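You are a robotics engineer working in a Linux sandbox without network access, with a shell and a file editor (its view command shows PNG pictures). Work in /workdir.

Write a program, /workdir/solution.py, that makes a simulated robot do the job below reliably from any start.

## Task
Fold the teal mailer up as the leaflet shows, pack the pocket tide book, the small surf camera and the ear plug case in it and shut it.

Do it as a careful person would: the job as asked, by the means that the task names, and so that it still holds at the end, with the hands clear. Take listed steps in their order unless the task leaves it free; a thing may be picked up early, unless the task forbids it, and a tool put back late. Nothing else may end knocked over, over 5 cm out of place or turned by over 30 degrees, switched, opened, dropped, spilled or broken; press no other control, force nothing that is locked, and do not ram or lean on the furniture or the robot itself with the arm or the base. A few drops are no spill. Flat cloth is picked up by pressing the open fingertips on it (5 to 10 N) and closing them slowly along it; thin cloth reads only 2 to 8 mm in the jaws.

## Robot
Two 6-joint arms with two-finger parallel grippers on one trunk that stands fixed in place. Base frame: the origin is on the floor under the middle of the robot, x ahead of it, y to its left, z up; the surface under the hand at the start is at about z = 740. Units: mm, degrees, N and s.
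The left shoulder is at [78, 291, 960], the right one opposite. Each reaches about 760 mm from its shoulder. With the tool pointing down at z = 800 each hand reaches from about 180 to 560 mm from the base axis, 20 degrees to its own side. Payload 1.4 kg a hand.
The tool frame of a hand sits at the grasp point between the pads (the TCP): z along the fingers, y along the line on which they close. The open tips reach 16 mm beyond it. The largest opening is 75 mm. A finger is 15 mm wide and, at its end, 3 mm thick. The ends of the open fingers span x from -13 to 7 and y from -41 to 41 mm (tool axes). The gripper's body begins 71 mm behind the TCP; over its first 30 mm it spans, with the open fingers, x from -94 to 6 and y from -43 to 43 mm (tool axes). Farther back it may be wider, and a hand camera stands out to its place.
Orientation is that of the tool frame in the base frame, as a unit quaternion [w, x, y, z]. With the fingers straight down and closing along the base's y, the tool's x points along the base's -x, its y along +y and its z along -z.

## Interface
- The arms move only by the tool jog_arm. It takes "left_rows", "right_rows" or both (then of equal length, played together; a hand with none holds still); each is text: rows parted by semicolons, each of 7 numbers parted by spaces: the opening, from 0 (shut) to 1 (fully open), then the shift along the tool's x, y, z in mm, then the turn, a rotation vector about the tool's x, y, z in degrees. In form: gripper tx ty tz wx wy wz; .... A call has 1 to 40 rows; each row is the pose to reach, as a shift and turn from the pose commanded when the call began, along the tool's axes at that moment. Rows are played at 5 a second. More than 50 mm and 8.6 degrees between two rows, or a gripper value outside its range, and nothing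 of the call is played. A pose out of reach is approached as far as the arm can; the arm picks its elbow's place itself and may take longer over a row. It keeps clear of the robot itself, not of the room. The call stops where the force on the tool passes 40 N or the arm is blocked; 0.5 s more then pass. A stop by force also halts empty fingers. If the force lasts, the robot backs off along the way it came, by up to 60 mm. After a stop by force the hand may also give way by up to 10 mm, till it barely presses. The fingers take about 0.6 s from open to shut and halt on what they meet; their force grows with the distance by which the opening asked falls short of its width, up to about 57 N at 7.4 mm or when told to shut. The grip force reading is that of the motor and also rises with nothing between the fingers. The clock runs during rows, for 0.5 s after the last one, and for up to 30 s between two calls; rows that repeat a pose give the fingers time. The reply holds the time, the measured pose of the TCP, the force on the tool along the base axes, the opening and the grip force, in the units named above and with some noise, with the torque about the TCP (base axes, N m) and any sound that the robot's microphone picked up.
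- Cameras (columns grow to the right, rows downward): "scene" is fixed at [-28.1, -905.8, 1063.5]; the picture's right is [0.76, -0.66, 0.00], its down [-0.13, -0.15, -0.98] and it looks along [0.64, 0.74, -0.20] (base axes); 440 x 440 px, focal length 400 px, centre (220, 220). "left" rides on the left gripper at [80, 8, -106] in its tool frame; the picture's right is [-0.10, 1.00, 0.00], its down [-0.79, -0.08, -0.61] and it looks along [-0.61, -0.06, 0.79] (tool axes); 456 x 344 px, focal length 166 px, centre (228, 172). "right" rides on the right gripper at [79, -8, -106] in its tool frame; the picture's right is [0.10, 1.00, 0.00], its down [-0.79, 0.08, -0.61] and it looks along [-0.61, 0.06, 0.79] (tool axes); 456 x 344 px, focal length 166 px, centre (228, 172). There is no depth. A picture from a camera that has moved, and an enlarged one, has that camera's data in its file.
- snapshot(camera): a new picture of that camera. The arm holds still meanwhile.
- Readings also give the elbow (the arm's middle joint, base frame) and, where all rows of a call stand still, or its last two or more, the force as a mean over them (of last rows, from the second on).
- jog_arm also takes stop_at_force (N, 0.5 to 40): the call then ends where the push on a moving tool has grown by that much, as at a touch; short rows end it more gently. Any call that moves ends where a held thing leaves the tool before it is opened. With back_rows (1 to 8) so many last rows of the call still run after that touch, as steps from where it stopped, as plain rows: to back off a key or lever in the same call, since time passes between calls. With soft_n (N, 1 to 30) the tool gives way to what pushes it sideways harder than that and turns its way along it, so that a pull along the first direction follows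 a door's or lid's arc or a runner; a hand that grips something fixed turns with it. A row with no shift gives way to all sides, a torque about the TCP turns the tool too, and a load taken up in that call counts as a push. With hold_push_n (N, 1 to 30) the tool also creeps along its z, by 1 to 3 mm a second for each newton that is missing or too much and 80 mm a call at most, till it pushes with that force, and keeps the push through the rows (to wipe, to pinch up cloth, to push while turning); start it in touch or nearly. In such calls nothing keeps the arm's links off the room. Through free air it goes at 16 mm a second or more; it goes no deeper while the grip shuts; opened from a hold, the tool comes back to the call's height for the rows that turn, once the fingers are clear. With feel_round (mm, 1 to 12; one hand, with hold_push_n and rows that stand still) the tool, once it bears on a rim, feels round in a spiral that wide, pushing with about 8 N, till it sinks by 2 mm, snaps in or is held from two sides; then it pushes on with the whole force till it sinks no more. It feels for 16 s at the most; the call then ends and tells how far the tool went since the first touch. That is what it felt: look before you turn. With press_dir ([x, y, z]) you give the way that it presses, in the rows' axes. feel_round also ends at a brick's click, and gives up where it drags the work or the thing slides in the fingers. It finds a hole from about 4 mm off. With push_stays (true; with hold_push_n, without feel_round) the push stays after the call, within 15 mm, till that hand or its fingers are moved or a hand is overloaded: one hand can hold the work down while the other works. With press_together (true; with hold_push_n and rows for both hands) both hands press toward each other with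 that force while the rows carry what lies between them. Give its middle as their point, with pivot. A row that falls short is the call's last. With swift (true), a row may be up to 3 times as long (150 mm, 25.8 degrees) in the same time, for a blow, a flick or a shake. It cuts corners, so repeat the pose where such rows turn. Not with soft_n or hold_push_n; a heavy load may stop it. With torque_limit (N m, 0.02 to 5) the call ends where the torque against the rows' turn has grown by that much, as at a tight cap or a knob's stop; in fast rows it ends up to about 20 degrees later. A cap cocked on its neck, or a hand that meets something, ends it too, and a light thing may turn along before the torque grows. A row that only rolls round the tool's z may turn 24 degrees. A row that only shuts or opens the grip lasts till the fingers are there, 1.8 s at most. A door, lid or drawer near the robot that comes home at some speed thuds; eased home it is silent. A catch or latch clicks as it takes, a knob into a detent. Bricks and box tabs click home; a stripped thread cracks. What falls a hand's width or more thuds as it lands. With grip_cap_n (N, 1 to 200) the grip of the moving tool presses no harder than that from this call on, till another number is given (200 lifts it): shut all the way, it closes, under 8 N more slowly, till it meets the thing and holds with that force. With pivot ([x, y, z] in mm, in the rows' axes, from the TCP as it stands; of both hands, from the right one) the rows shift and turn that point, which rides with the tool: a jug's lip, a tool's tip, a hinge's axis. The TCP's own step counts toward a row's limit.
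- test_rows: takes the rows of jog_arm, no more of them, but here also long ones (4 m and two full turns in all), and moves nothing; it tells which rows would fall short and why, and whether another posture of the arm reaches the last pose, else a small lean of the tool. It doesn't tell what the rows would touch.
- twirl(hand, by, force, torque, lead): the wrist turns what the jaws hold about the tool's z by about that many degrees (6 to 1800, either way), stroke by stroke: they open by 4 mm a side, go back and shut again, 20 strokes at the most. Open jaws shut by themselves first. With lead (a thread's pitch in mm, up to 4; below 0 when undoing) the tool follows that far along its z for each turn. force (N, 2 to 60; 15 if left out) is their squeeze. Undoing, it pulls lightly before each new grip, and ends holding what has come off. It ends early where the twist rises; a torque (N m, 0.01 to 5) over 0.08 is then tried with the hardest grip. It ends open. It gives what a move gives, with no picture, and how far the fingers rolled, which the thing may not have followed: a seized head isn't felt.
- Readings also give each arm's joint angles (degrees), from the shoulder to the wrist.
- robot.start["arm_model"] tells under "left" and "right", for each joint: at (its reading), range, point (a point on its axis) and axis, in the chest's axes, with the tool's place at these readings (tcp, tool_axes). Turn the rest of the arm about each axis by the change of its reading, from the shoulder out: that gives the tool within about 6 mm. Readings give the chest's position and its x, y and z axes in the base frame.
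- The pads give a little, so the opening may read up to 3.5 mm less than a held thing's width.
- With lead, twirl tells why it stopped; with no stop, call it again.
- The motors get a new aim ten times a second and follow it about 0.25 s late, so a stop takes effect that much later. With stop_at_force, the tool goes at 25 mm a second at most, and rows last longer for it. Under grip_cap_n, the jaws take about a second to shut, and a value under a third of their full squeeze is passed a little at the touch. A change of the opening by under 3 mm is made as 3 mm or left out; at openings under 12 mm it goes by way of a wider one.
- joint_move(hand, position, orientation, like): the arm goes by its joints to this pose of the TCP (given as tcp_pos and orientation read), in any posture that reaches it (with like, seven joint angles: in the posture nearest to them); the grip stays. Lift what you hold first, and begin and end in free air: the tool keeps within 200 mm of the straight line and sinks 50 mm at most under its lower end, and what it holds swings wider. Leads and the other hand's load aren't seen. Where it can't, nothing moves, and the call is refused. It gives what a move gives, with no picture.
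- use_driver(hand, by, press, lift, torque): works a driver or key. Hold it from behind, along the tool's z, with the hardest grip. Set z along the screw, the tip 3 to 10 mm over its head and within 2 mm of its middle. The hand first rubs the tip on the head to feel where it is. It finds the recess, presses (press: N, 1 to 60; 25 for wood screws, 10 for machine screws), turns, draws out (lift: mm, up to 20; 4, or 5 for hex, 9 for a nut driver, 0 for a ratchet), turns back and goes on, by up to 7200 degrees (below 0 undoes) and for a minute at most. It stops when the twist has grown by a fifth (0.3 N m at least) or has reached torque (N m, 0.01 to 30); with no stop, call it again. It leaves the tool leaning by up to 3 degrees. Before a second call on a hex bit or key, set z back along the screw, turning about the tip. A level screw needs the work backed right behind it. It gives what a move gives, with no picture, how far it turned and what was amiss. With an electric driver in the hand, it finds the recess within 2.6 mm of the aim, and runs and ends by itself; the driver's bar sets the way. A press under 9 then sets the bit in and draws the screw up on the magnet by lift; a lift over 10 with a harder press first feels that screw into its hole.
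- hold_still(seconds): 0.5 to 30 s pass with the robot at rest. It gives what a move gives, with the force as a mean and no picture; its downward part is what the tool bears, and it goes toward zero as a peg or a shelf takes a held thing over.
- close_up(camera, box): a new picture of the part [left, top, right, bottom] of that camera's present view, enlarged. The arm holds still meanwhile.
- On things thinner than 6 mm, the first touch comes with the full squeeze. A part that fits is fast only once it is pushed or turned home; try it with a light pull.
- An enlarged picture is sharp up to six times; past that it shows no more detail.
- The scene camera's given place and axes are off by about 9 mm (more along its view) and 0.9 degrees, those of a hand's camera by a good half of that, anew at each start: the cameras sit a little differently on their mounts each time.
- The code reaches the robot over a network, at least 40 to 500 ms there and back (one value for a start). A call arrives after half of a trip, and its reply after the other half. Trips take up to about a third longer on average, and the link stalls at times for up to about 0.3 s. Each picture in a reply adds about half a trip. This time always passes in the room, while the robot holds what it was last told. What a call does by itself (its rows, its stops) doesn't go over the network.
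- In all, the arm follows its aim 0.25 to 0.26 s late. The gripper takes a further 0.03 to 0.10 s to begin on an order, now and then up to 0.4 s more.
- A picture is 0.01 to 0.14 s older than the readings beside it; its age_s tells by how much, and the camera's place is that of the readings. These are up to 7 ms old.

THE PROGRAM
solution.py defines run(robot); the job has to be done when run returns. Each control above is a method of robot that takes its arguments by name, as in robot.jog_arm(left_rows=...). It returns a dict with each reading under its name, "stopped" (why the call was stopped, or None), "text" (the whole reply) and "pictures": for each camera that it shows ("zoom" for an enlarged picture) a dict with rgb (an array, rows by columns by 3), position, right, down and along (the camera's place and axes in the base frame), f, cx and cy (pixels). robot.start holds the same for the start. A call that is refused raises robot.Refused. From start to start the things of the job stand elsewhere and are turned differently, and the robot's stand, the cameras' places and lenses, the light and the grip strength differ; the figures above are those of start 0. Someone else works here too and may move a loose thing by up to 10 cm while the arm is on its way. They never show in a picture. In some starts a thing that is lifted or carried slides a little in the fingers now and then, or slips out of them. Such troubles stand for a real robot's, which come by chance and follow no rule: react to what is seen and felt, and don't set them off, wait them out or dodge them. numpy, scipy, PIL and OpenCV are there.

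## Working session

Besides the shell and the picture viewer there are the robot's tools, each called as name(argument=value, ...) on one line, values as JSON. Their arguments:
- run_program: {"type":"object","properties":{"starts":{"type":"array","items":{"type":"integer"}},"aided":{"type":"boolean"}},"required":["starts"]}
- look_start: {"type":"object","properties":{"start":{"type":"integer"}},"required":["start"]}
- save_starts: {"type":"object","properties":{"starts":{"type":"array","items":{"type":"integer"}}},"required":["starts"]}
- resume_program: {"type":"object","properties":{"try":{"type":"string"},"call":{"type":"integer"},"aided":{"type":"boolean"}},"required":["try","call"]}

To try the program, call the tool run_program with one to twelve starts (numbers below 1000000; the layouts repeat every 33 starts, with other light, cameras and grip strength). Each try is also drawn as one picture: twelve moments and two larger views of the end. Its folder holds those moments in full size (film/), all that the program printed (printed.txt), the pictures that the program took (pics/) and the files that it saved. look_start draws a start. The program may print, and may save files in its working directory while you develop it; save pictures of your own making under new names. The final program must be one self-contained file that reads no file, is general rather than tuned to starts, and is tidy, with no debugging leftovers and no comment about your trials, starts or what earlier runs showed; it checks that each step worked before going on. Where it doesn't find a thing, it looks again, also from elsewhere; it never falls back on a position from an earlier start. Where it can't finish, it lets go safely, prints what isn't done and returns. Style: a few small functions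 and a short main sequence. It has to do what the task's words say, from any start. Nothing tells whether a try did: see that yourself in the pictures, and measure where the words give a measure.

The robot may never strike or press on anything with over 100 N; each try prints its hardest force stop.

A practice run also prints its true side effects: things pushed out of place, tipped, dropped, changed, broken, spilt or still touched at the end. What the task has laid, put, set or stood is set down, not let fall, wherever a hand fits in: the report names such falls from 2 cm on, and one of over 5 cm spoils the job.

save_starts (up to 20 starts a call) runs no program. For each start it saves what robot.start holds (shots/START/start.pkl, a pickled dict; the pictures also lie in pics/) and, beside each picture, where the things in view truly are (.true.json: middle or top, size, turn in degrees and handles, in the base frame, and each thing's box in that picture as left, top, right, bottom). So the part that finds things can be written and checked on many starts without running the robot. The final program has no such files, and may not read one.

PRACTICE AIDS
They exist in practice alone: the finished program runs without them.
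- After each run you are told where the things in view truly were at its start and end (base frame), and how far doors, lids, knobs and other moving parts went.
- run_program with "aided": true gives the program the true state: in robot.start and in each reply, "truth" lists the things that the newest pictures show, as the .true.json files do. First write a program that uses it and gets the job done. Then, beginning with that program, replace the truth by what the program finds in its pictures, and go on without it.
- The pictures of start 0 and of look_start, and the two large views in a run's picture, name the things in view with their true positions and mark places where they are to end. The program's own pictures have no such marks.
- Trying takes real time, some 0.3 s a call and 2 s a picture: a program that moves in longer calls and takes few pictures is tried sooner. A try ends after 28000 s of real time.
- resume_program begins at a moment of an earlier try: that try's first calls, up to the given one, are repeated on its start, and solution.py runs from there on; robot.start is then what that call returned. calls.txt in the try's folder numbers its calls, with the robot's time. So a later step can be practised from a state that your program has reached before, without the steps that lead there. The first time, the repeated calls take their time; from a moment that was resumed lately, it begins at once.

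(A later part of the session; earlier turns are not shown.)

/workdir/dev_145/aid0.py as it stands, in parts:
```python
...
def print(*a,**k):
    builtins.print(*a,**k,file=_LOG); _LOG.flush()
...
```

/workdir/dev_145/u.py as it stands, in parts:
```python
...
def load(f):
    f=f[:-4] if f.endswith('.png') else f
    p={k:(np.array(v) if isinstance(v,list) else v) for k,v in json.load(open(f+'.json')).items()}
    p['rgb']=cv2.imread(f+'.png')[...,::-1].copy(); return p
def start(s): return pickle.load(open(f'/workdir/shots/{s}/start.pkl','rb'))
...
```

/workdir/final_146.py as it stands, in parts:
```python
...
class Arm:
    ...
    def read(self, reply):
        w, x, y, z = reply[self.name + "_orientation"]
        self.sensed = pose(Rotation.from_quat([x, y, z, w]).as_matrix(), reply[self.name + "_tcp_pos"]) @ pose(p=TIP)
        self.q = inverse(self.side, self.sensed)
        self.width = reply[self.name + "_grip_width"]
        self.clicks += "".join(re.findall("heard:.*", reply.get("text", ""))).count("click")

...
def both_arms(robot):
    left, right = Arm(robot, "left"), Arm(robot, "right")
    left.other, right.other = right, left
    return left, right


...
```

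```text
truly, at the start (base frame, mm): teal mailer middle [474.0, 101.0, 741.0], turned 102.0 degrees; pocket tide book middle [485.0, 395.0, 748.0], turned -110.0 degrees; teal mailer inside top [471.0, 100.0, 743.0], turned 102.0 degrees; small surf camera middle [286.0, -301.0, 752.0], turned 168.0 degrees; ear plug case middle [242.0, 368.0, 749.0], turned -18.0 degrees; teal mailer right inner wall middle [436.0, 288.0, 741.0], turned to 0.0 degrees (shut 90.0, open 0.0); teal mailer right wall top middle [443.0, 255.0, 741.0], turned to 0.0 degrees (shut 90.0, open 0.0); teal mailer left lid wing middle [329.0, -34.0, 741.0], turned to 0.0 degrees (shut 90.0, open 0.0); teal mailer tuck flap middle [230.0, 50.0, 741.0], turned to -0.0 degrees (shut 90.0, open 0.0); teal mailer right back ear middle [370.0, 193.0, 741.0], turned to 0.0 degrees (shut 90.0, open 0.0); teal mailer lid middle [308.0, 67.0, 741.0], turned to -0.0 degrees (shut 90.0, open 0.0); teal mailer right outer wall middle [450.0, 221.0, 741.0], turned to -0.0 degrees (shut 90.0, open 0.0); teal mailer left back ear middle [414.0, -25.0, 741.0], turned to 0.0 degrees (shut 90.0, open 0.0); teal mailer right lid wing middle [288.0, 167.0, 741.0], turned to 0.0 degrees (shut 90.0, open 0.0); teal mailer back wall middle [391.0, 83.0, 741.0], turned to -0.0 degrees (shut 90.0, open 0.0); teal mailer right front ear middle [535.0, 226.0, 741.0], turned to -0.0 degrees (shut 90.0, open 0.0)
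truly, at the end (base frame, mm): teal mailer middle [448.0, 110.0, 741.0], turned -88.0 degrees; teal mailer inside top [452.0, 110.0, 743.0], turned -88.0 degrees; small surf camera middle [427.0, 135.0, 755.0], turned 92.0 degrees; leaflet middle [511.0, -415.0, 873.0], turned -108.0 degrees; teal mailer left wall top middle [445.0, 198.0, 804.0], turned to 90.6 degrees (shut 90.0, open 0.0); teal mailer left front ear middle [415.0, 197.0, 772.0], turned to 89.5 degrees (shut 90.0, open 0.0); teal mailer left outer wall middle [445.0, 201.0, 773.0], turned to 89.6 degrees (shut 90.0, open 0.0); teal mailer left inner wall middle [445.0, 194.0, 773.0], turned to 88.7 degrees (shut 90.0, open 0.0); teal mailer left back ear middle [475.0, 199.0, 771.0], turned to 89.5 degrees (shut 90.0, open 0.0); teal mailer front wall middle [394.0, 108.0, 773.0], turned to 89.2 degrees (shut 90.0, open 0.0); teal mailer tuck flap middle [397.0, 108.0, 772.0], turned to 88.2 degrees (shut 90.0, open 0.0); teal mailer lid middle [449.0, 110.0, 802.0], turned to 91.4 degrees (shut 90.0, open 0.0); teal mailer back wall middle [502.0, 112.0, 773.0], turned to 91.2 degrees (shut 90.0, open 0.0); teal mailer right wall top middle [451.0, 22.0, 805.0], turned to 87.6 degrees (shut 90.0, open 0.0); teal mailer right front ear middle [421.0, 21.0, 772.0], turned to 89.5 degrees (shut 90.0, open 0.0)
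truly, parts that move: teal mailer right inner wall turns from 90 (shut) to 0 (open) degrees: 0 at the start, 0 to 108.8 on the way, 91.7 at the end; teal mailer right wall top turns from 90 (shut) to 0 (open) degrees: 0 at the start, -0.1 to 98.7 on the way, 87.6 at the end; teal mailer left lid wing turns from 90 (shut) to 0 (open) degrees: 0 at the start, 0 to 161.7 on the way, 95.5 at the end; teal mailer tuck flap turns from 90 (shut) to 0 (open) degrees: -0 at the start, -0.1 to 134.2 on the way, 88.2 at the end; teal mailer right back ear turns from 90 (shut) to 0 (open) degrees: 0 at the start, -47.5 to 159.8 on the way, 89.5 at the end; teal mailer lid turns from 90 (shut) to 0 (open) degrees: -0 at the start, -9.8 to 91.4 on the way, 91.4 at the end; teal mailer right outer wall turns from 90 (shut) to 0 (open) degrees: -0 at the start, -0 to 90.5 on the way, 89.6 at the end; teal mailer left back ear turns from 90 (shut) to 0 (open) degrees: 0 at the start, -47.5 to 160.1 on the way, 89.5 at the end
The mailer is folded, packed and shut.

start 589: the program ran to its end; ended at 1646 s after 882 calls; force stops 0; side effects: none; picture: runs/146_start589/film.png
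truly, at the start (base frame, mm): teal mailer middle [271.0, 6.0, 741.0], turned -79.0 degrees; pocket tide book middle [408.0, 387.0, 748.0], turned 61.0 degrees; teal mailer inside top [275.0, 7.0, 743.0], turned -79.0 degrees; small surf camera middle [339.0, -356.0, 752.0], turned 13.0 degrees; ear plug case middle [426.0, 255.0, 749.0], turned -28.0 degrees; teal mailer right outer wall middle [294.0, -114.0, 741.0], turned to -0.0 degrees (shut 90.0, open 0.0); teal mailer right wall top middle [300.0, -148.0, 741.0], turned to 0.0 degrees (shut 90.0, open 0.0); teal mailer right inner wall middle [307.0, -182.0, 741.0], turned to 0.0 degrees (shut 90.0, open 0.0); teal mailer right back ear middle [374.0, -87.0, 741.0], turned to 0.0 degrees (shut 90.0, open 0.0); teal mailer right front ear middle [209.0, -119.0, 741.0], turned to -0.0 degrees (shut 90.0, open 0.0); teal mailer left back ear middle [333.0, 131.0, 741.0], turned to 0.0 degrees (shut 90.0, open 0.0); teal mailer back wall middle [355.0, 22.0, 741.0], turned to -0.0 degrees (shut 90.0, open 0.0); teal mailer left lid wing middle [418.0, 139.0, 741.0], turned to 0.0 degrees (shut 90.0, open 0.0); teal mailer left inner wall middle [235.0, 194.0, 741.0], turned to 0.0 degrees (shut 90.0, open 0.0); teal mailer right lid wing middle [457.0, -63.0, 741.0], turned to 0.0 degrees (shut 90.0, open 0.0); teal mailer left wall top middle [241.0, 161.0, 741.0], turned to 0.0 degrees (shut 90.0, open 0.0)
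truly, at the end (base frame, mm): teal mailer middle [453.0, 102.0, 741.0], turned -91.0 degrees; teal mailer inside top [457.0, 102.0, 743.0], turned -91.0 degrees; small surf camera middle [432.0, 130.0, 755.0], turned 89.0 degrees; teal mailer left wall top middle [455.0, 190.0, 805.0], turned to 83.9 degrees (shut 90.0, open 0.0); teal mailer left front ear middle [424.0, 191.0, 772.0], turned to 89.5 degrees (shut 90.0, open 0.0); teal mailer left outer wall middle [455.0, 193.0, 773.0], turned to 89.6 degrees (shut 90.0, open 0.0); teal mailer left inner wall middle [455.0, 186.0, 774.0], turned to 95.4 degrees (shut 90.0, open 0.0); teal mailer left back ear middle [484.0, 189.0, 771.0], turned to 89.5 degrees (shut 90.0, open 0.0); teal mailer front wall middle [399.0, 103.0, 773.0], turned to 89.3 degrees (shut 90.0, open 0.0); teal mailer tuck flap middle [402.0, 103.0, 772.0], turned to 88.3 degrees (shut 90.0, open 0.0); teal mailer lid middle [454.0, 102.0, 802.0], turned to 91.3 degrees (shut 90.0, open 0.0); teal mailer back wall middle [507.0, 101.0, 773.0], turned to 91.1 degrees (shut 90.0, open 0.0); leaflet middle [678.0, -479.0, 873.0], turned -85.0 degrees; teal mailer right wall top middle [452.0, 15.0, 805.0], turned to 84.1 degrees (shut 90.0, open 0.0); teal mailer right lid wing middle [453.0, 25.0, 779.0], turned to 94.1 degrees (shut 90.0, open 0.0); teal mailer right front ear middle [421.0, 15.0, 772.0], turned to 89.5 degrees (shut 90.0, open 0.0)
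truly, parts that move: teal mailer right outer wall turns from 90 (shut) to 0 (open) degrees: -0 at the start, -0 to 90.5 on the way, 89.6 at the end; teal mailer right wall top turns from 90 (shut) to 0 (open) degrees: 0 at the start, -0.1 to 98.3 on the way, 84.1 at the end; teal mailer right inner wall turns from 90 (shut) to 0 (open) degrees: 0 at the start, -0.1 to 110.2 on the way, 95.4 at the end; teal mailer right back ear turns from 90 (shut) to 0 (open) degrees: 0 at the start, -42.7 to 159.7 on the way, 89.5 at the end; teal mailer right front ear turns from 90 (shut) to 0 (open) degrees: -0 at the start, -8 to 154 on the way, 89.5 at the end; teal mailer left back ear turns from 90 (shut) to 0 (open) degrees: 0 at the start, -42.7 to 165.9 on the way, 89.5 at the end; teal mailer back wall turns from 90 (shut) to 0 (open) degrees: -0 at the start, -0.1 to 150.6 on the way, 91.1 at the end; teal mailer left lid wing turns from 90 (shut) to 0 (open) degrees: 0 at the start, 0 to 163.8 on the way, 95.7 at the end
Trouble: stopped in row 5 (left hand): the arm was blocked; the commanded pose is now the measured one
Step not achieved at attempt 1: folding the tuck flap
Trouble: stopped in row 5 (left hand): the arm was blocked; the commanded pose is now the measured one
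Step not achieved at attempt 1: folding the lid's right wing
The mailer is folded, packed and shut.
```

View /workdir/runs/146_start583/film.png

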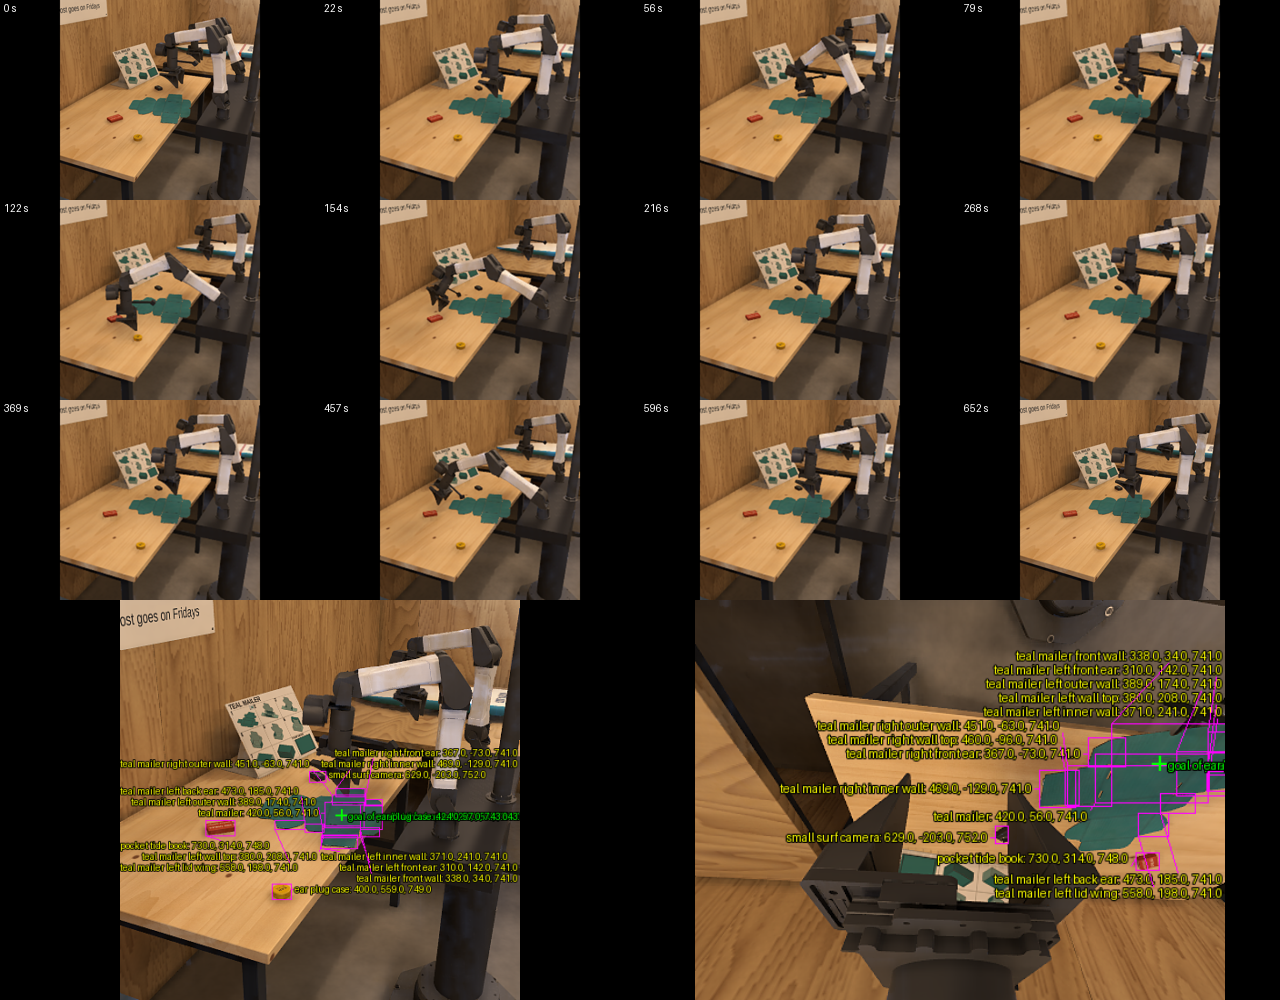

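```bash
cd /workdir; cat dev/items.py; cat dev/survey.py; ls runs/146_start583/pics | head -60; ls runs | awk -F'_start' '{ if ($2%33==22) print }'
```

```text
# ---------------------------------------------------------------- the things to pack

SIZES = {"book": (80, 52, 16), "case": (46, 46, 18), "camera": (55, 37, 21)}
# width in the jaws, the hand's pitch and lean, and where it goes down in the mailer and is slid to
PACKING = {"book": (52, 32, 10, (2, -34), (5, -40)),
           "case": (46, 42, 0, (16, 30), (30, 30)),
           "camera": (58, 19, -5, (-24, 28), (-18.5, 28))}


def has_colour(name, rgb, wood):
    """Which pixels have a thing's colour, judged beside that of the table."""
    red, green, blue = np.moveaxis(np.nan_to_num(rgb / wood, nan=1), -1, 0)
    if name == "book":
        return (green < 0.62 * red) & (red > 0.25)
    if name == "case":
        return (blue < 0.55 * green) & (green > 0.7 * red) & (red > 0.3)
    return (red < 0.43) & (green < 0.54) & (green < 1.7 * red + 0.02)


def spot(name, views, edge, wood, stand, barred=()):
    """Roughly where a thing lies, outside of the barred circles (x, y, radius), or None."""
    step = 3
    colour = table_map(views, lambda rgb: has_colour(name, rgb, wood) * 1.0, TABLE + 12, step)
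    bare = table_map(views, lambda rgb: (is_wood(rgb, wood) | (tealness(rgb) > 0.1)) * 1.0, TABLE, step)
    radius = np.hypot(*np.mgrid[-24:25, -24:25]) * step
    disc, ring = [cv2.filter2D(layer, -1, (mask / mask.sum()).astype(np.float32))
                  for layer, mask in ((colour, radius < 22), (bare, (radius > 52) & (radius < 70)))]
    x, y = np.meshgrid(100 + step * np.arange(len(disc)), step * np.arange(disc.shape[1]) - 700, indexing="ij")
    in_reach = (x > edge) * (y > -620) * np.interp(np.hypot(x - 60, np.abs(y) - 300), (600, 720, 721), (1, 0.2, 0))
    score = disc * np.clip((ring - 0.45) / 0.2, 0, 1) * in_reach * (overlap(stand, np.stack([x, y, 0 * x + TABLE], -1)) < -8)
    for circle in barred:
        score *= np.hypot(x - circle[0], y - circle[1]) > circle[2]
    note('  spot', name, '%.2f' % score.max())
    return vec(x.flat[score.argmax()], y.flat[score.argmax()]) if score.max() > 0.1 else None


def locate(name, view, near, wood):
    """A thing's place (x, y, yaw) by the outline of its colour near a point, or None."""
    length, width, height = SIZES[name]
    mask = cv2.morphologyEx(has_colour(name, view.rgb, wood).astype(np.uint8), cv2.MORPH_OPEN, np.ones((2, 2)))
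    count, labels, stats, middles = cv2.connectedComponentsWithStats(cv2.morphologyEx(mask, cv2.MORPH_CLOSE, np.ones((9, 9))))
    fits = []
    for index in np.argsort(-stats[1:, 4])[:4] + 1:
        middle = view.on_plane(middles[index], TABLE + height)
        if np.linalg.norm(middle[:2] - near[:2]) > 130:
            continue
        around = np.radians(np.arange(0, 360, 12))
        ways = np.c_[np.cos(around), np.sin(around)]
        shape = ways * 23 if name == "case" else vec(*box(-length / 2, length / 2, -width / 2, width / 2))
        corners = [(*corner, z) for corner in shape for z in (0, height)]
        found = (np.argwhere(labels == index)[:, ::-1] @ ways.T).max(0) + 0.5
        scale = np.linalg.norm(view.at[:3, 3] - middle) / view.f
        for yaw in (0, 45, 90, 135):
            fit = least_squares(lambda place: ((view.pixels(apply(on_table(*place), corners)) @ ways.T).max(0) - found) * scale,
                                (*middle[:2], yaw), loss="soft_l1", max_nfev=25)
            fits.append((np.abs(fit.fun).mean(), *fit.x))
    note("  located", name, vec(*min(fits)) if fits else None)
    return vec(*min(fits)[1:]) if fits and min(fits)[0] < 3.2 else None


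def gripping(arm, point, yaw, pitch, lean=0):
    """The pose with the pads' middle a little above a point."""
    return pose(turn(yaw * Z) @ slanted(arm.side, lean, pitch), point + 9 * Z) @ pose(p=(1, 0, 5))


def grasp(arm, name, place, packing=False):
    """A pose from which the jaws close on a thing, and the thing's width in them; for packing, as it must be held then."""
    x, y, yaw = place
    away = np.degrees(np.arctan2(y - 300 * arm.side, x - 60))
    holds = {"book": [(yaw + by, 52) for by in (0, 180)], "case": [(away + by, 46) for by in (0, 45, -45, 90, -90)],
             "camera": [(yaw + by, 58 if by % 180 else 40) for by in ((90, 270) if packing else (0, 90, 180, 270))]}[name]
    holds.sort(key=lambda hold: abs(wrap(hold[0] - away)))
    for skew, lean in [(0, 0)] + ([] if packing else [(skew, lean) for skew in (0, 12, -12, 24, -24) for lean in (0, 8, -8)]):
        for pitch in [PACKING[name][1]] if packing else (0, 10, -10, 20, -20, 30, 38, 45):
            for yaw, width in holds:
                T = gripping(arm, vec(x, y, TABLE + abs(lean) / 3), yaw + skew, pitch, lean)
                if arm.reaches(T) and arm.reaches(raised(T, 35)):
                    return T, width
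    return None, 0


def hover(arm, place):
    """Look down on a place from nearby."""
    away = np.degrees(np.arctan2(place[1] - 300 * arm.side, place[0] - 60))
    arm.jump(backed(arm.within(gripping(arm, vec(*place[:2], TABLE + 30), away, 0)), 60))
    return look(arm, (114, 20, 342, 192))


def alight(arm, T):
    """Go gently down to a pose, and ease off again should the table be in the way; give the pose reached."""
    arm.move(T, speed=18, rest=2)
    arm.move(raised(T, max(arm.at[2, 3] - T[2, 3], 0) + 2), speed=18)
    return arm.aim


def take(arm, name, T, width):
    """Close the jaws on a thing, make sure by its width that they have it, and lift it."""
    arm.jump(raised(backed(T, 40), 30), 0.5)
    arm.move((raised(backed(T, 10), 14), 75), speed=80, rest=0)
    clear = alight(arm, T)
    arm.move(*[(clear, opening) for opening in np.arange(67, width - 12, -8)], (clear, 0), rest=3)
    if abs(arm.width - width) > 7:
        raise Trouble(f"the {name} was not between the jaws")
    arm.taken_at = T
    arm.move(raised(T, 16), speed=40, rest=0)


def set_down(arm, T):
    arm.move(raised(T, 5), speed=60, rest=0)
    clear = alight(arm, T)
    arm.taken_at = None
    arm.move(*[(clear, opening) for opening in np.linspace(arm.width + 4, 75, 4)], rest=3)
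    lift(arm)


def put_back(arm):
    """Set the held thing down where it was picked up."""
    arm.move(raised(arm.at, TABLE + 100 - arm.at[2, 3]), raised(arm.taken_at, 80), speed=80)
    set_down(arm, arm.taken_at)


def lies_in(name, arm, station, wood):
    """Look down into the mailer; tell whether a thing's colour shows there."""
    length, width, height = SIZES[name]
    arm.jump(station.hand(arm, (-60, arm.side * 20, 215), 0, 10, 60), 0.5)
    arm.move((station.hand(arm, (-10, -arm.side * 22, 150), 0, 8, 90), 0), rest=5)
    view = look(arm, UPPER)
    arm.move(station.hand(arm, (-70, arm.side * 20, 215), 0, 10, 60), rest=0)
    park(arm)
    inside = np.stack(np.meshgrid(range(-44, 47, 2), range(-76, 77, 2), [BOARD + height]), -1)[:, :, 0]
    rgb = view.colours(view.pixels(apply(station.frame, inside)))
    mask = has_colour(name, rgb, wood) & (rgb[..., 1] < 1.2 * rgb[..., 0]) & (rgb[..., 0] > 8)
    share = 4 * cv2.morphologyEx(mask.astype(np.uint8), cv2.MORPH_OPEN, np.ones((3, 3))).sum() / (length * width)
    note('  share', name, '%.2f' % share, 'v%d' % view.n)
    return share > 0.42


def stow(arm, station, name):
    """Carry the held thing into the mailer and set it down at its place."""
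    width, pitch, lean, first, last = PACKING[name]

    def at(place, z):
        z += BOARD + width / 2 * np.sin(np.radians(abs(lean)))
        return station.frame @ gripping(arm, vec(*place, z), 0, pitch, arm.side * lean)

    arm.move(raised(arm.aim, 22), speed=60, rest=0)
    arm.move(at((-40, arm.side * 190), 30), at((-30, arm.side * 170), 80), at(first, 80), speed=150)
    arm.move(at(first, 8), speed=60, rest=0)
    arm.move(at(last, 6), at(last, 0), speed=18)
    arm.taken_at = None
    arm.move((at(last, 0), width + 8), rest=3)
    arm.move(at(last, 30), speed=50, rest=0)
    arm.move(at(first, 85), at((-50, arm.side * 170), 110), speed=150, rest=0)




# ---------------------------------------------------------------- surveying

def slanted(side, lean, pitch=0, roll=0):
    """Fingers down, leaning in from the arm's own side, tipped forward by pitch and rolled."""
    return turn(-side * lean * X) @ turn(-pitch * Y) @ turn(-side * roll * Z) @ FLIP


def park(arm):
    T = pose(slanted(arm.side, 0, 5), (270, 380 * arm.side, 975))
    if np.abs(arm.aim - T).max() > 0.1:
        arm.jump(T, 0.5)


def overview(arm, tries=0):
    """Three pictures that show all of the table on the arm's side; each further try looks from elsewhere."""
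    views, y = [], (310, 255, 350)[tries % 3] * arm.side
    for pitch, x, z in ((-12, 290, 920), (20, 440, 1000)):
        arm.jump(pose(slanted(arm.side, 0, pitch), (x, y, z)))
        views.append(look(arm))
    park(arm)
    arm.wait(0.7)
    return views + [look(arm)]


def viewpoint(arm, mailer, height=0):
    """A pose from which the camera looks down on the mailer, at a point this high above its floor."""
    R = turn(-35 * arm.side * Z) @ slanted(arm.side, 0, 14 + height / 7)
    x, y = np.clip((mailer["x"], mailer["y"]), (300, -150), (560, 300))
    return pose(R, (x - 55, y + 37 * arm.side, TABLE + 268))


def side_point(arm, mailer):
    """A pose from which the camera looks at the mailer from the side, low over the table."""
    R = turn(24 * arm.side * Z) @ slanted(arm.side, 70, 0, 90)
    return pose(R, (mailer["x"] - 5, mailer["y"] + 190 * arm.side, TABLE + 130))


def calibration_views(arm, mailer, tries):
    """Look at the flat blank from many postures; each further try looks from elsewhere."""
    middle = np.clip(apply(mailer.frame, (0, 60, 0)), (360, -40, 0), (470, 120, 999)) + (0, 30, -20)[tries % 3] * arm.side * Y
    poses = [pose(slanted(arm.side, *slant), middle + vec(*shift) * (1, arm.side, 1)) for *slant, shift in (
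        (0, 0, 0, (-90, 60, 180)), (25, 20, 0, (-40, 0, 130)), (0, 25, 50, (-20, 70, 150)), (15, 0, 100, (0, 40, 140)),
        (50, 0, 85, (20, 20, 130)), (40, -10, 40, (-40, 60, 110)), (65, 15, 0, (-50, 90, 100)), (35, 0, -25, (-70, 10, 130)))]
    views, zooms = [], []
    arm.move((arm.aim, 75), rest=3)
    for T in poses + [viewpoint(arm, Mailer(*middle[:2], 0))]:
        arm.jump(T)
        zooms.append(arm.robot.close_up(camera=arm.name, box=[150, 102, 306, 220])["pictures"]["zoom"])
        views.append(look(arm))
    park(arm)
    sight_fingers(arm, zooms)
    return views


def wood_colour(views):
    """The colour of the bare table."""
    rgb = np.stack([table_map(views, lambda rgb: rgb[..., channel], TABLE, 8)[35:60, 20:160] for channel in range(3)], -1)
    return np.median(rgb[tealness(rgb) < -0.03], 0)


def is_wood(rgb, wood):
    red, green, blue = np.moveaxis(rgb / wood, -1, 0)
    return (red > 0.68) & (np.abs(green - red) < 0.2) & (blue < red + 0.35)


def table_edge(views, wood):
    """How far ahead the table begins."""
    bare = table_map(views, lambda rgb: np.where(tealness(rgb) > 0.08, 0, is_wood(rgb, wood) - 0.5), TABLE, 4)[:75]
    return 104 + 4 * np.cumsum(bare[:, 110:290].sum(1)).argmin()


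def survey(arms, tries):
    """Find the flat blank and the table's edge, and calibrate both arms."""
    for arm in arms:
        arm.stated = arm.lens = inv(arm.sensed) @ camera_pose(arm.robot.start["pictures"][arm.name])
        park(arm)
    wide = [view for arm in arms for view in overview(arm, tries)]
    mailer = find_blank(wide)
    if mailer is None:
        raise Trouble("the mailer is not in sight")
    views = [view for arm in arms for view in calibration_views(arm, mailer, tries)]
    for _ in range(2):
        placed = [view for view in views if place_camera(view, mailer)]
        mailer = calibrate(arms, placed, mailer)
        for view in views + wide:
            view.at = view.arm.camera(view.q)
    if min(sum(view.arm is arm for view in placed) for arm in arms) < 6:
        raise Trouble("the mailer did not show clearly")
    return mailer, wide
000_left.json
000_left.png
000_right.json
000_right.png
000_scene.json
000_scene.png
008_left.json
008_left.png
012_left.json
012_left.png
016_left.json
016_left.png
020_right.json
020_right.png
024_right.json
024_right.png
028_right.json
028_right.png
033_zoom.json
033_zoom.png
034_left.json
034_left.png
038_zoom.json
038_zoom.png
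039_left.json
039_left.png
043_zoom.json
043_zoom.png
044_left.json
044_left.png
047_zoom.json
047_zoom.png
048_left.json
048_left.png
052_zoom.json
052_zoom.png
053_left.json
053_left.png
057_zoom.json
057_zoom.png
058_left.json
058_left.png
061_zoom.json
061_zoom.png
062_left.json
062_left.png
066_zoom.json
066_zoom.png
067_left.json
067_left.png
071_zoom.json
071_zoom.png
072_left.json
072_left.png
079_zoom.json
079_zoom.png
080_right.json
080_right.png
084_zoom.json
084_zoom.png
005_start22
006_start22
007_start22
012_start22
015_start22
076_start22
077_start22
078_start22
079_start22
081_start22
092_start55
101_start55
121_start88
132_start220
134_start319
135_start319
141_start484
146_start583
```

```bash
cd /workdir; ls runs/146_start583/pics | grep png | sed -n 48,70p | tr '\n' ' '; echo; sed -n 125,215p runs/146_start583/calls.txt | awk '{printf "%s:%s:%s ", $1,$2,substr($4,1,5)}'; echo; ls runs/146_start583 runs/146_start583/film; cat dev/sheet.py
```

```text
151_zoom.png 180_left.png 186_right.png 191_left.png 195_left.png 199_left.png 202_right.png 206_right.png 210_right.png 214_zoom.png 218_zoom.png 245_left.png 251_right.png 256_left.png 260_left.png 264_left.png 267_right.png 270_right.png 274_right.png 279_zoom.png 282_zoom.png 309_left.png 315_right.png 
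125:147.9:close 126:149.0:joint 127:150.9:hold_ 128:151.1:close 129:152.5:joint 130:153.6:hold_ 131:155.0:jog_a 132:157.5:jog_a 133:159.0:jog_a 134:161.8:jog_a 135:163.5:jog_a 136:164.9:jog_a 137:166.2:jog_a 138:167.9:jog_a 139:170.0:jog_a 140:171.8:joint 141:173.0:hold_ 142:174.7:jog_a 143:175.6:joint 144:176.8:hold_ 145:178.5:jog_a 146:179.4:joint 147:180.6:hold_ 148:182.3:jog_a 149:183.2:joint 150:184.4:hold_ 151:186.0:joint 152:187.9:hold_ 153:188.1:snaps 154:189.7:joint 155:190.9:hold_ 156:192.6:joint 157:194.5:hold_ 158:194.8:snaps 159:196.5:joint 160:197.7:hold_ 161:199.3:joint 162:201.2:hold_ 163:201.4:snaps 164:202.7:joint 165:204.6:hold_ 166:204.8:snaps 167:206.1:joint 168:207.3:hold_ 169:208.7:hold_ 170:208.9:snaps 171:210.2:joint 172:212.1:hold_ 173:212.3:snaps 174:213.6:joint 175:215.5:hold_ 176:215.8:snaps 177:217.1:joint 178:218.3:hold_ 179:219.7:hold_ 180:219.9:snaps 181:222.0:jog_a 182:223.6:joint 183:225.5:hold_ 184:225.7:close 185:226.9:joint 186:228.8:hold_ 187:229.0:close 188:230.4:joint 189:231.5:hold_ 190:232.8:jog_a 191:235.3:jog_a 192:237.9:jog_a 193:240.4:jog_a 194:242.1:jog_a 195:243.6:jog_a 196:244.5:jog_a 197:246.2:jog_a 198:248.1:jog_a 199:249.8:joint 200:251.0:hold_ 201:252.7:jog_a 202:253.6:joint 203:254.8:hold_ 204:256.4:jog_a 205:257.4:joint 206:258.6:hold_ 207:260.2:jog_a 208:261.2:joint 209:262.4:hold_ 210:263.9:joint 211:265.8:hold_ 212:265.9:snaps 213:267.6:joint 214:268.8:hold_ 215:270.4:joint 
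runs/146_start583:
calls.txt
film
film.png
pics
printed.txt
solution.py

runs/146_start583/film:
00_0s.png
01_22s.png
02_56s.png
03_79s.png
04_122s.png
05_154s.png
06_216s.png
07_268s.png
08_369s.png
09_457s.png
10_596s.png
11_652s.png
import sys,glob
from PIL import Image, ImageDraw
# usage: sheet.py out cols width files...
out,cols,w=sys.argv[1],int(sys.argv[2]),int(sys.argv[3]); fs=sys.argv[4:]
ims=[Image.open(f).convert('RGB') for f in fs]
ims=[i.resize((w,round(i.height*w/i.width)),Image.LANCZOS) for i in ims]
rows=[ims[i:i+cols] for i in range(0,len(ims),cols)]
W=Image.new('RGB',(cols*w,sum(max(i.height for i in r) for r in rows)));y=0;k=0
for r in rows:
    for c,i in enumerate(r):
        ImageDraw.Draw(i).text((3,3),fs[k].split('/')[-1][:-4],fill='yellow');W.paste(i,(c*w,y));k+=1
    y+=max(i.height for i in r)
W.save(out)
```

```bash
cd /workdir; P=runs/146_start583/pics; ls $P | grep png | sed -n 42,52p | tr '\n' ' '; python3 dev/sheet.py v/s583.png 3 456 $P/14[5-9]_zoom.png $P/151_zoom.png $P/214_zoom.png $P/218_zoom.png $P/279_zoom.png $P/282_zoom.png; for f in 151 214 218 279 282; do python3 -c "
import json;d=json.load(open('$P/${f}_zoom.json'));print({k:(v if not isinstance(v,list) else [round(x,2) for x in v]) for k,v in d.items()})"; done
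```

```text
112_zoom.png 113_right.png 116_zoom.png 117_right.png 126_zoom.png 148_zoom.png 151_zoom.png 180_left.png 186_right.png 191_left.png 195_left.png {'position': [520.7, 344.5, 887.4], 'right': [-0.02, 1.0, 0.04], 'down': [0.36, -0.03, 0.93], 'along': [0.93, 0.03, -0.36], 'f': 331.0, 'cx': 228.0, 'cy': 304.0, 'age_s': 0.048}
{'position': [515.7, 302.6, 900.5], 'right': [0.08, 1.0, 0.04], 'down': [0.39, -0.07, 0.92], 'along': [0.92, -0.05, -0.4], 'f': 331.0, 'cx': 228.0, 'cy': 304.0, 'age_s': 0.04}
{'position': [531.7, 333.4, 860.7], 'right': [0.0, 1.0, 0.05], 'down': [0.27, -0.05, 0.96], 'along': [0.96, 0.01, -0.27], 'f': 331.0, 'cx': 228.0, 'cy': 304.0, 'age_s': 0.052}
{'position': [513.7, 301.0, 891.2], 'right': [0.08, 1.0, 0.04], 'down': [0.38, -0.07, 0.92], 'along': [0.92, -0.06, -0.39], 'f': 331.0, 'cx': 228.0, 'cy': 304.0, 'age_s': 0.038}
{'position': [540.4, 329.9, 861.5], 'right': [0.01, 1.0, 0.05], 'down': [0.23, -0.05, 0.97], 'along': [0.97, 0.0, -0.23], 'f': 331.0, 'cx': 228.0, 'cy': 304.0, 'age_s': 0.031}
```

View /workdir/v/s583.png

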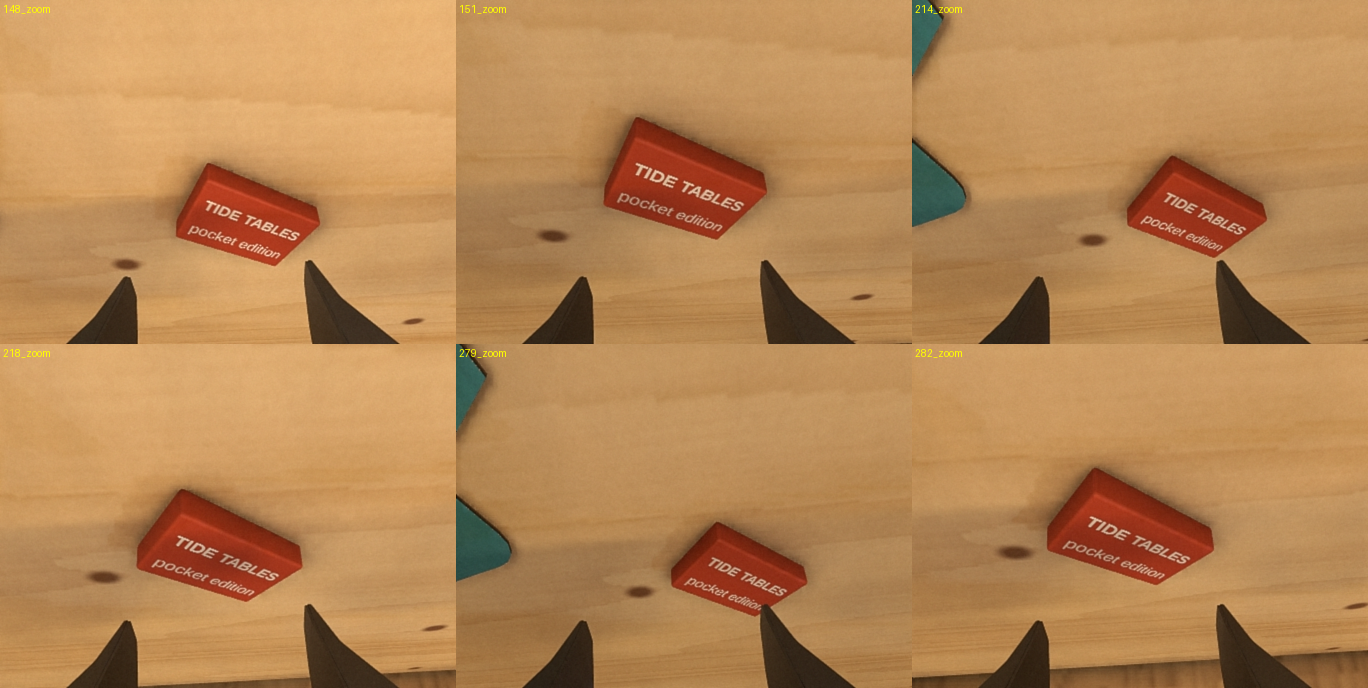

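```bash
cd /workdir; for r in 141_start484 135_start319 134_start319 132_start220 121_start88; do echo == $r; cat runs/$r/printed.txt | cut -c1-120 | head -5; grep -n -i "located\|  err\|TROUBLE" runs/$r/log.txt 2>/dev/null | head -12 | cut -c1-150; done; cat dev/smoke.py | head -40; cat dev/br.sh
```

```text
== 141_start484
Trouble: the book was not between the jaws
Step not achieved at attempt 1: setting the book aside
The mailer is folded, packed and shut.
== 135_start319
The mailer is folded, packed and shut.
13:  located case [  0.5 439.5 497.5  45.4]
14:  err [-0.   5.7] -45
31:  located book [  0.6 668.6 350.6  60.3]
33:  located book [  1.  669.2 351.4  60.4]
34:  err [10.3  4.7] 0
51:  located camera [   0.5  623.4 -211.8  144.1]
53:  located camera [   0.6  617.7 -213.8  144.4]
54:  err [ 9.8 -2.4] 0
421:  located book [  0.7 493.4 564.7  -0.5]
422:  err [2.8 7.9] 1
450:  located case [  0.7 393.8 563.4  91.9]
451:  err [0.1 4.9] 29
== 134_start319
Step not achieved at attempt 1: raising the front wall
Step not achieved at attempt 1: shutting the lid
The mailer is folded, packed and shut.
== 132_start220
The mailer is folded, packed and shut.
13:  located case [  0.8 440.1 497.4  -3.6]
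14:  err [0.9 6.1] 86
31:  located book [  0.4 667.4 350.2  60.2]
33:  located book [  0.8 668.2 351.6  60.2]
34:  err [9.5 5. ] 0
51:  located camera [   1.   613.8 -213.9  144.2]
52:  err [ 5.6 -2.3] 0
421:  located book [  0.8 497.8 563.1 178.6]
422:  err [3.6 7.7] 1
450:  located case [  0.5 394.9 562.2  43.2]
451:  err [0.6 5.1] -20
479:  located camera [   0.9  395.7 -339.6   90. ]
== 121_start88
The mailer is folded, packed and shut.
"""runs solution.py against a perfect, contact-free robot: catches errors and unreachable poses. usage: smoke.py rundir"""
import sys, os, pickle, numpy as np
things = pickle.load(open('/workdir/runs/%s/things.pkl' % sys.argv[1], 'rb'))
start = pickle.load(open('/workdir/shots/18/start.pkl', 'rb'))
os.makedirs('/tmp/smoke', exist_ok=True); os.chdir('/tmp/smoke')
exec(open('/workdir/solution.py').read())
class Fake:
    Refused = RuntimeError
    def __init__(s):
        s.T = {n: pose(FLIP, (290, 380 * k, 940)) for n, k in (('left', 1), ('right', -1))}; s.w = {'left': 75, 'right': 75}; s.t = 0
        s.start = s.reply()
    def reply(s):
        r = dict(stopped=None, text='click', time_s=s.t, truth=things, pictures={**start['pictures'], 'zoom': start['pictures']['left']})
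        for n, T in s.T.items():
            x, y, z, w = Rotation.from_matrix(T[:3, :3]).as_quat()
            r.update({n + '_orientation': [w, x, y, z], n + '_tcp_pos': T[:3, 3].tolist(), n + '_grip_width': s.w[n], n + '_wrist_force': [0, 0, 0]})
        return r
    def jog_arm(s, **k):
        for n in s.T:
            if n + '_rows' in k:
                rows = np.array([[float(v) for v in r.split()] for r in k[n + '_rows'].split(';')])
                P = [np.eye(4)] + [small(r[1:]) for r in rows]
                for a, b in zip(P, P[1:]):
                    d = inv(a) @ b
                    assert np.linalg.norm(d[:3, 3]) <= 50 and np.linalg.norm(turn_of(d[:3, :3])) <= 8.6, 'row too long'
                s.T[n] = s.T[n] @ P[-1]; s.w[n] = rows[-1, 0] * 75; s.t += len(rows) / 5
        return s.reply()
    def joint_move(s, hand, position, orientation, like):
        s.T[hand] = pose(Rotation.from_quat(orientation[1:] + orientation[:1]).as_matrix(), position); s.t += 2; return s.reply()
    def snapshot(s, **k): return s.reply()
    close_up = hold_still = snapshot
_within = Arm.within
def within(self, T):
    U = _within(self, T); a = np.linalg.norm(turn_of(U[:3, :3].T @ T[:3, :3]))
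    if a > 3: builtins.print('tilted', self.name, T[:3, 3].round(), round(a))
    return U
Arm.within = within
run(Fake())
if 'Traceback' in open('log.txt').read(): builtins.print(open('log.txt').read()[-700:])
#!/bin/sh
# br.sh RUN: brief of a dev run
for d in /workdir/runs/$1_*; do echo "== ${d##*/}: $(awk '/^.stage 4 /{on=1} /^.stage 5 /{on=0} on' $d/log.txt | grep "touch\| see" | awk '/touch/{printf "%s%.0f ", substr($2,1,1),$4} /see/{printf "%s %s %s ", $2,$3,$4}')"; grep "TROUBLE\|AGAIN" $d/log.txt | cut -c1-110; grep "in box" $d/log.txt | tail -3 | tr '\n' ' ' | sed 's/ *in box//g'; echo; done
```

```bash
cd /workdir; sed -n 1,60p dev/fold.py; cat dev/slide.py
```

```text
# ---------------------------------------------------------------- folding

class Station:
    """A frame under the middle of the mailer's floor, with its axes about those of the robot."""

    def __init__(self, mailer):
        self.frame = mailer.frame @ pose(turn(-90 * round(mailer["yaw"] / 90) * Z))

    def hand(self, arm, at, lean=0, pitch=0, roll=0, yaw=0):
        return self.frame @ pose(turn(yaw * Z) @ slanted(arm.side, lean, pitch, roll), at)

    def way(self, direction):
        return self.frame[:3, :3] @ direction

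    def shifted(self, by):
        other = copy.copy(self)
        other.frame = self.frame @ pose(p=by)
        return other


def raised(T, height):
    return pose(p=height * Z) @ T


def ray(side, angle):
    """The direction of a flap that lay out to this side and is folded up by the angle."""
    return vec(0, side * np.cos(np.radians(angle)), np.sin(np.radians(angle)))


def press(arm, T, force, opening=0):
    """Come down on the board or the table, gently, and push on it."""
    arm.move((raised(T, 10), opening), rest=0)
    play({arm: arm.plan([(T, opening, -2 * Z)], 18) + arm.plan([(T, opening, force * Z), (T, opening, force)], 40)})
    note('  touch', arm.name, force[2], '%.1f' % (apply(arm.at, [(x, y * (opening / 2 + 2), 0) for x in (-5, 4.5) for y in (1, -1)])[:, 2].min() - TABLE))


def touch(arm, T, force, opening=0, above=60):
    """Go above a place and press on it."""
    arm.jump(raised(T, above))
    press(arm, T, force, opening)


def lift(arm, height=70):
    arm.move(raised(arm.aim, 10), raised(arm.aim, height), speed=100, rest=0)


def get_under(arm, station, x, edge, opening=30):
    """Push the outer finger against a flat flap's edge, and twist its corner in under it."""
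    arm.bearing, push = vec(0, arm.side * opening / 2, 0), station.way(-7.5 * arm.side * Y)

    def pad(y, z, lean=12, pitch=-4, yaw=-6):
        return station.hand(arm, (x, arm.side * y, z), lean, pitch, 0, arm.side * yaw) @ pose(p=-arm.bearing)

    touch(arm, pad(edge + 9, 1), -5 * Z, opening, 40)
    felt = apply(arm.at, arm.bearing)[2] - TABLE
    arm.move((pad(edge, felt - 4), opening, push - 3 * Z), speed=30)
    arm.move(*[(pad(edge, felt - 2, *slant), opening, push + 2 * Z) for slant in ((), (22, 27, 0), (45, 28, 15))], speed=55)
    arm.move((pad(edge - 15, felt + 6, 48, 10, 5), opening, Z), speed=60)


# ---------------------------------------------------------------- sliding the flat blank

# pairs of opposite inner corners, each with its way out, and the sense of turning that the pair drives best
NOTCHES = [((136, -56), (1, -1), (-136, 56), (-1, 1), 1), ((136, 56), (1, 1), (-136, -56), (-1, -1), -1),
           ((78, 218), (1, 0.4), (-136, -56), (-1, -1), -1), ((-78, 218), (-1, 0.4), (136, -56), (1, -1), 1)]


def upright(arm, point):
    """The most upright pose in which the fingers' ends reach a point, if possible with a well bent elbow, or None."""
    away = np.degrees(np.arctan2(point[1] - 300 * arm.side, point[0] - 60))
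    for elbow, pitch in [(55, pitch) for pitch in sorted(range(-20, 31, 2), key=abs)] + [(45, 32), (45, 36), (36, 40)]:
        T = pose(turn(0.7 * away * Z) @ slanted(arm.side, 0, pitch), point)
        if arm.reaches(T, elbow) and arm.reaches(raised(T, 45)):
            return T


def squeezing(arms, place, corners, edge, gap=5):
    """Both hands' poses in two opposite corners of the blank, if they can be there."""
    points = apply(on_table(*place), [(*(corner + gap * vec(*out)), 1.5) for corner, out in corners])
    poses = [upright(arm, point) for arm, point in zip(arms, points)]
    if poses[0] is None or poses[1] is None or min(T[0, 3] for T in poses) < edge + 15:
        return None
    apart = poses[0][:3, 3] - poses[1][:3, 3]
    return poses if apart[1] > 0.3 * abs(apart[0]) else None


def room(place):
    """How far the flat blank stays from the robot's axis."""
    return np.linalg.norm(apply(on_table(*place), RIM)[:, :2], axis=1).min()


def stroke(arms, start, goal, edge):
    """The pair of corners and the blank's places with which it gets nearest to the goal in one go."""
    best = (10, None, None)
    change = vec(goal[0] - start[0], goal[1] - start[1], wrap(goal[2] - start[2]))
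    for a, a_out, b, b_out, sense in NOTCHES:
        most = 180 if sense * change[2] > 0 else 50
        for corners in (((a, a_out), (b, b_out)), ((b, b_out), (a, a_out))):
            if any(squeezing(arms, start, corners, edge, gap) is None for gap in (13, 5)):
                continue
            places = [start]
            for part in (change * (1, 1, 0), np.clip(change[2], -most, most) * Z):
                count = int(np.linalg.norm(part * (1, 1, 2.5)) / 12) + 1
                for _ in range(count):
                    place = places[-1] + part / count
                    if squeezing(arms, place, corners, edge) is None or room(place) < min(room(start), 112):
                        break
                    places.append(place)
            gain = np.linalg.norm((places[-1] - start) * (1, 1, 2.5))
            if gain > best[0] + 10:
                best = (gain, corners, places)
    return best[1:]


def slide(arms, corners, places, edge):
    """Cage the blank between two fingertips in its corners and take it along."""
    for arm, T in zip(arms, squeezing(arms, places[0], corners, edge, 13)):
        touch(arm, T, -3 * Z, above=45)
    level = {arm: max((arm.at - arm.aim)[2, 3] - 4, 0) for arm in arms}       # where the table felt higher than reckoned
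    rows = {arm: [] for arm in arms}
    for index, place in enumerate(places):
        poses = squeezing(arms, place, corners, edge)
        for arm, T, other in zip(arms, poses, poses[::-1]):
            heading = unit(T[:3, 3] - arm.aim[:3, 3] + 1e-3 * X) * (1, 1, 0)
            outward = max(heading @ unit(T[:3, 3] - (60, 300 * arm.side, TABLE)), 0)        # that way a finger digs in
            force = 2 * heading + unit(other[:3, 3] - T[:3, 3]) - 3 * (1 - outward) * Z
            rows[arm] += arm.plan([(raised(T, level[arm]), 0, force)], 55 if index else 30)
        count = max(len(part) for part in rows.values())
        rows = {arm: part + part[-1:] * (count - len(part)) for arm, part in rows.items()}
    play(rows, rest=2)
    away = squeezing(arms, places[-1], corners, edge - 20, 13) or poses
    play({arm: arm.plan([raised(T, 3 + level[arm])], 40) + arm.plan([raised(T, 45)], 100)
          for arm, T in zip(arms, away)})
```

```bash
cd /workdir/dev; cat lay.py; cat > t59.py <<'EOF'
import pickle,numpy as np,glob,json
exec(open('/workdir/final_146.py').read())
class R: start=pickle.load(open('/workdir/shots/18/start.pkl','rb'))
L,Rr=both_arms(R)
lay=pickle.load(open('lay.pkl','rb'))
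print(type(lay), list(lay.items())[0] if isinstance(lay,dict) else lay[0])
EOF
python3 t59.py | cut -c1-600
```

```text
"""for each layout: blank, edge and stand as the survey of a dev run found them -> lay.pkl"""
from ov import *
out={}
for d in sorted(glob.glob('/workdir/runs/1[0-3]*/stage01.pkl'),reverse=True):
    n=d.split('/')[-2]; L=int(n.split('start')[1])%33
    if L in out: continue
    try:
        r=Run(n); v=r.view(4); v.at=v.arm.camera(v.q)
        if np.abs(v.at[:3,3]-(330,-318,1060)).max()>90: continue
    except Exception as e: continue
    m=r.st['mailer']; out[L]=dict(run=n,edge=r.st['edge'],blank=vec(m['x'],m['y'],wrap(m['yaw'])),stand=fit_stand(v,r.st['wood']),places=r.st['places'])
for L in sorted(out): o=out[L]; print(L,o['run'],o['edge'],o['blank'].round(),None if o['stand'] is None else o['stand'].round())
pickle.dump(out,open('lay.pkl','wb'))
<class 'dict'> (31, {'run': '135_start328', 'edge': np.int64(176), 'blank': array([480.17962188, -54.15509007,   2.27559032]), 'stand': array([ 468. , -241. ,   13.8]), 'places': {'book': array([382., 317.]), 'case': array([280., 188.]), 'camera': array([ 241., -259.])}})
```

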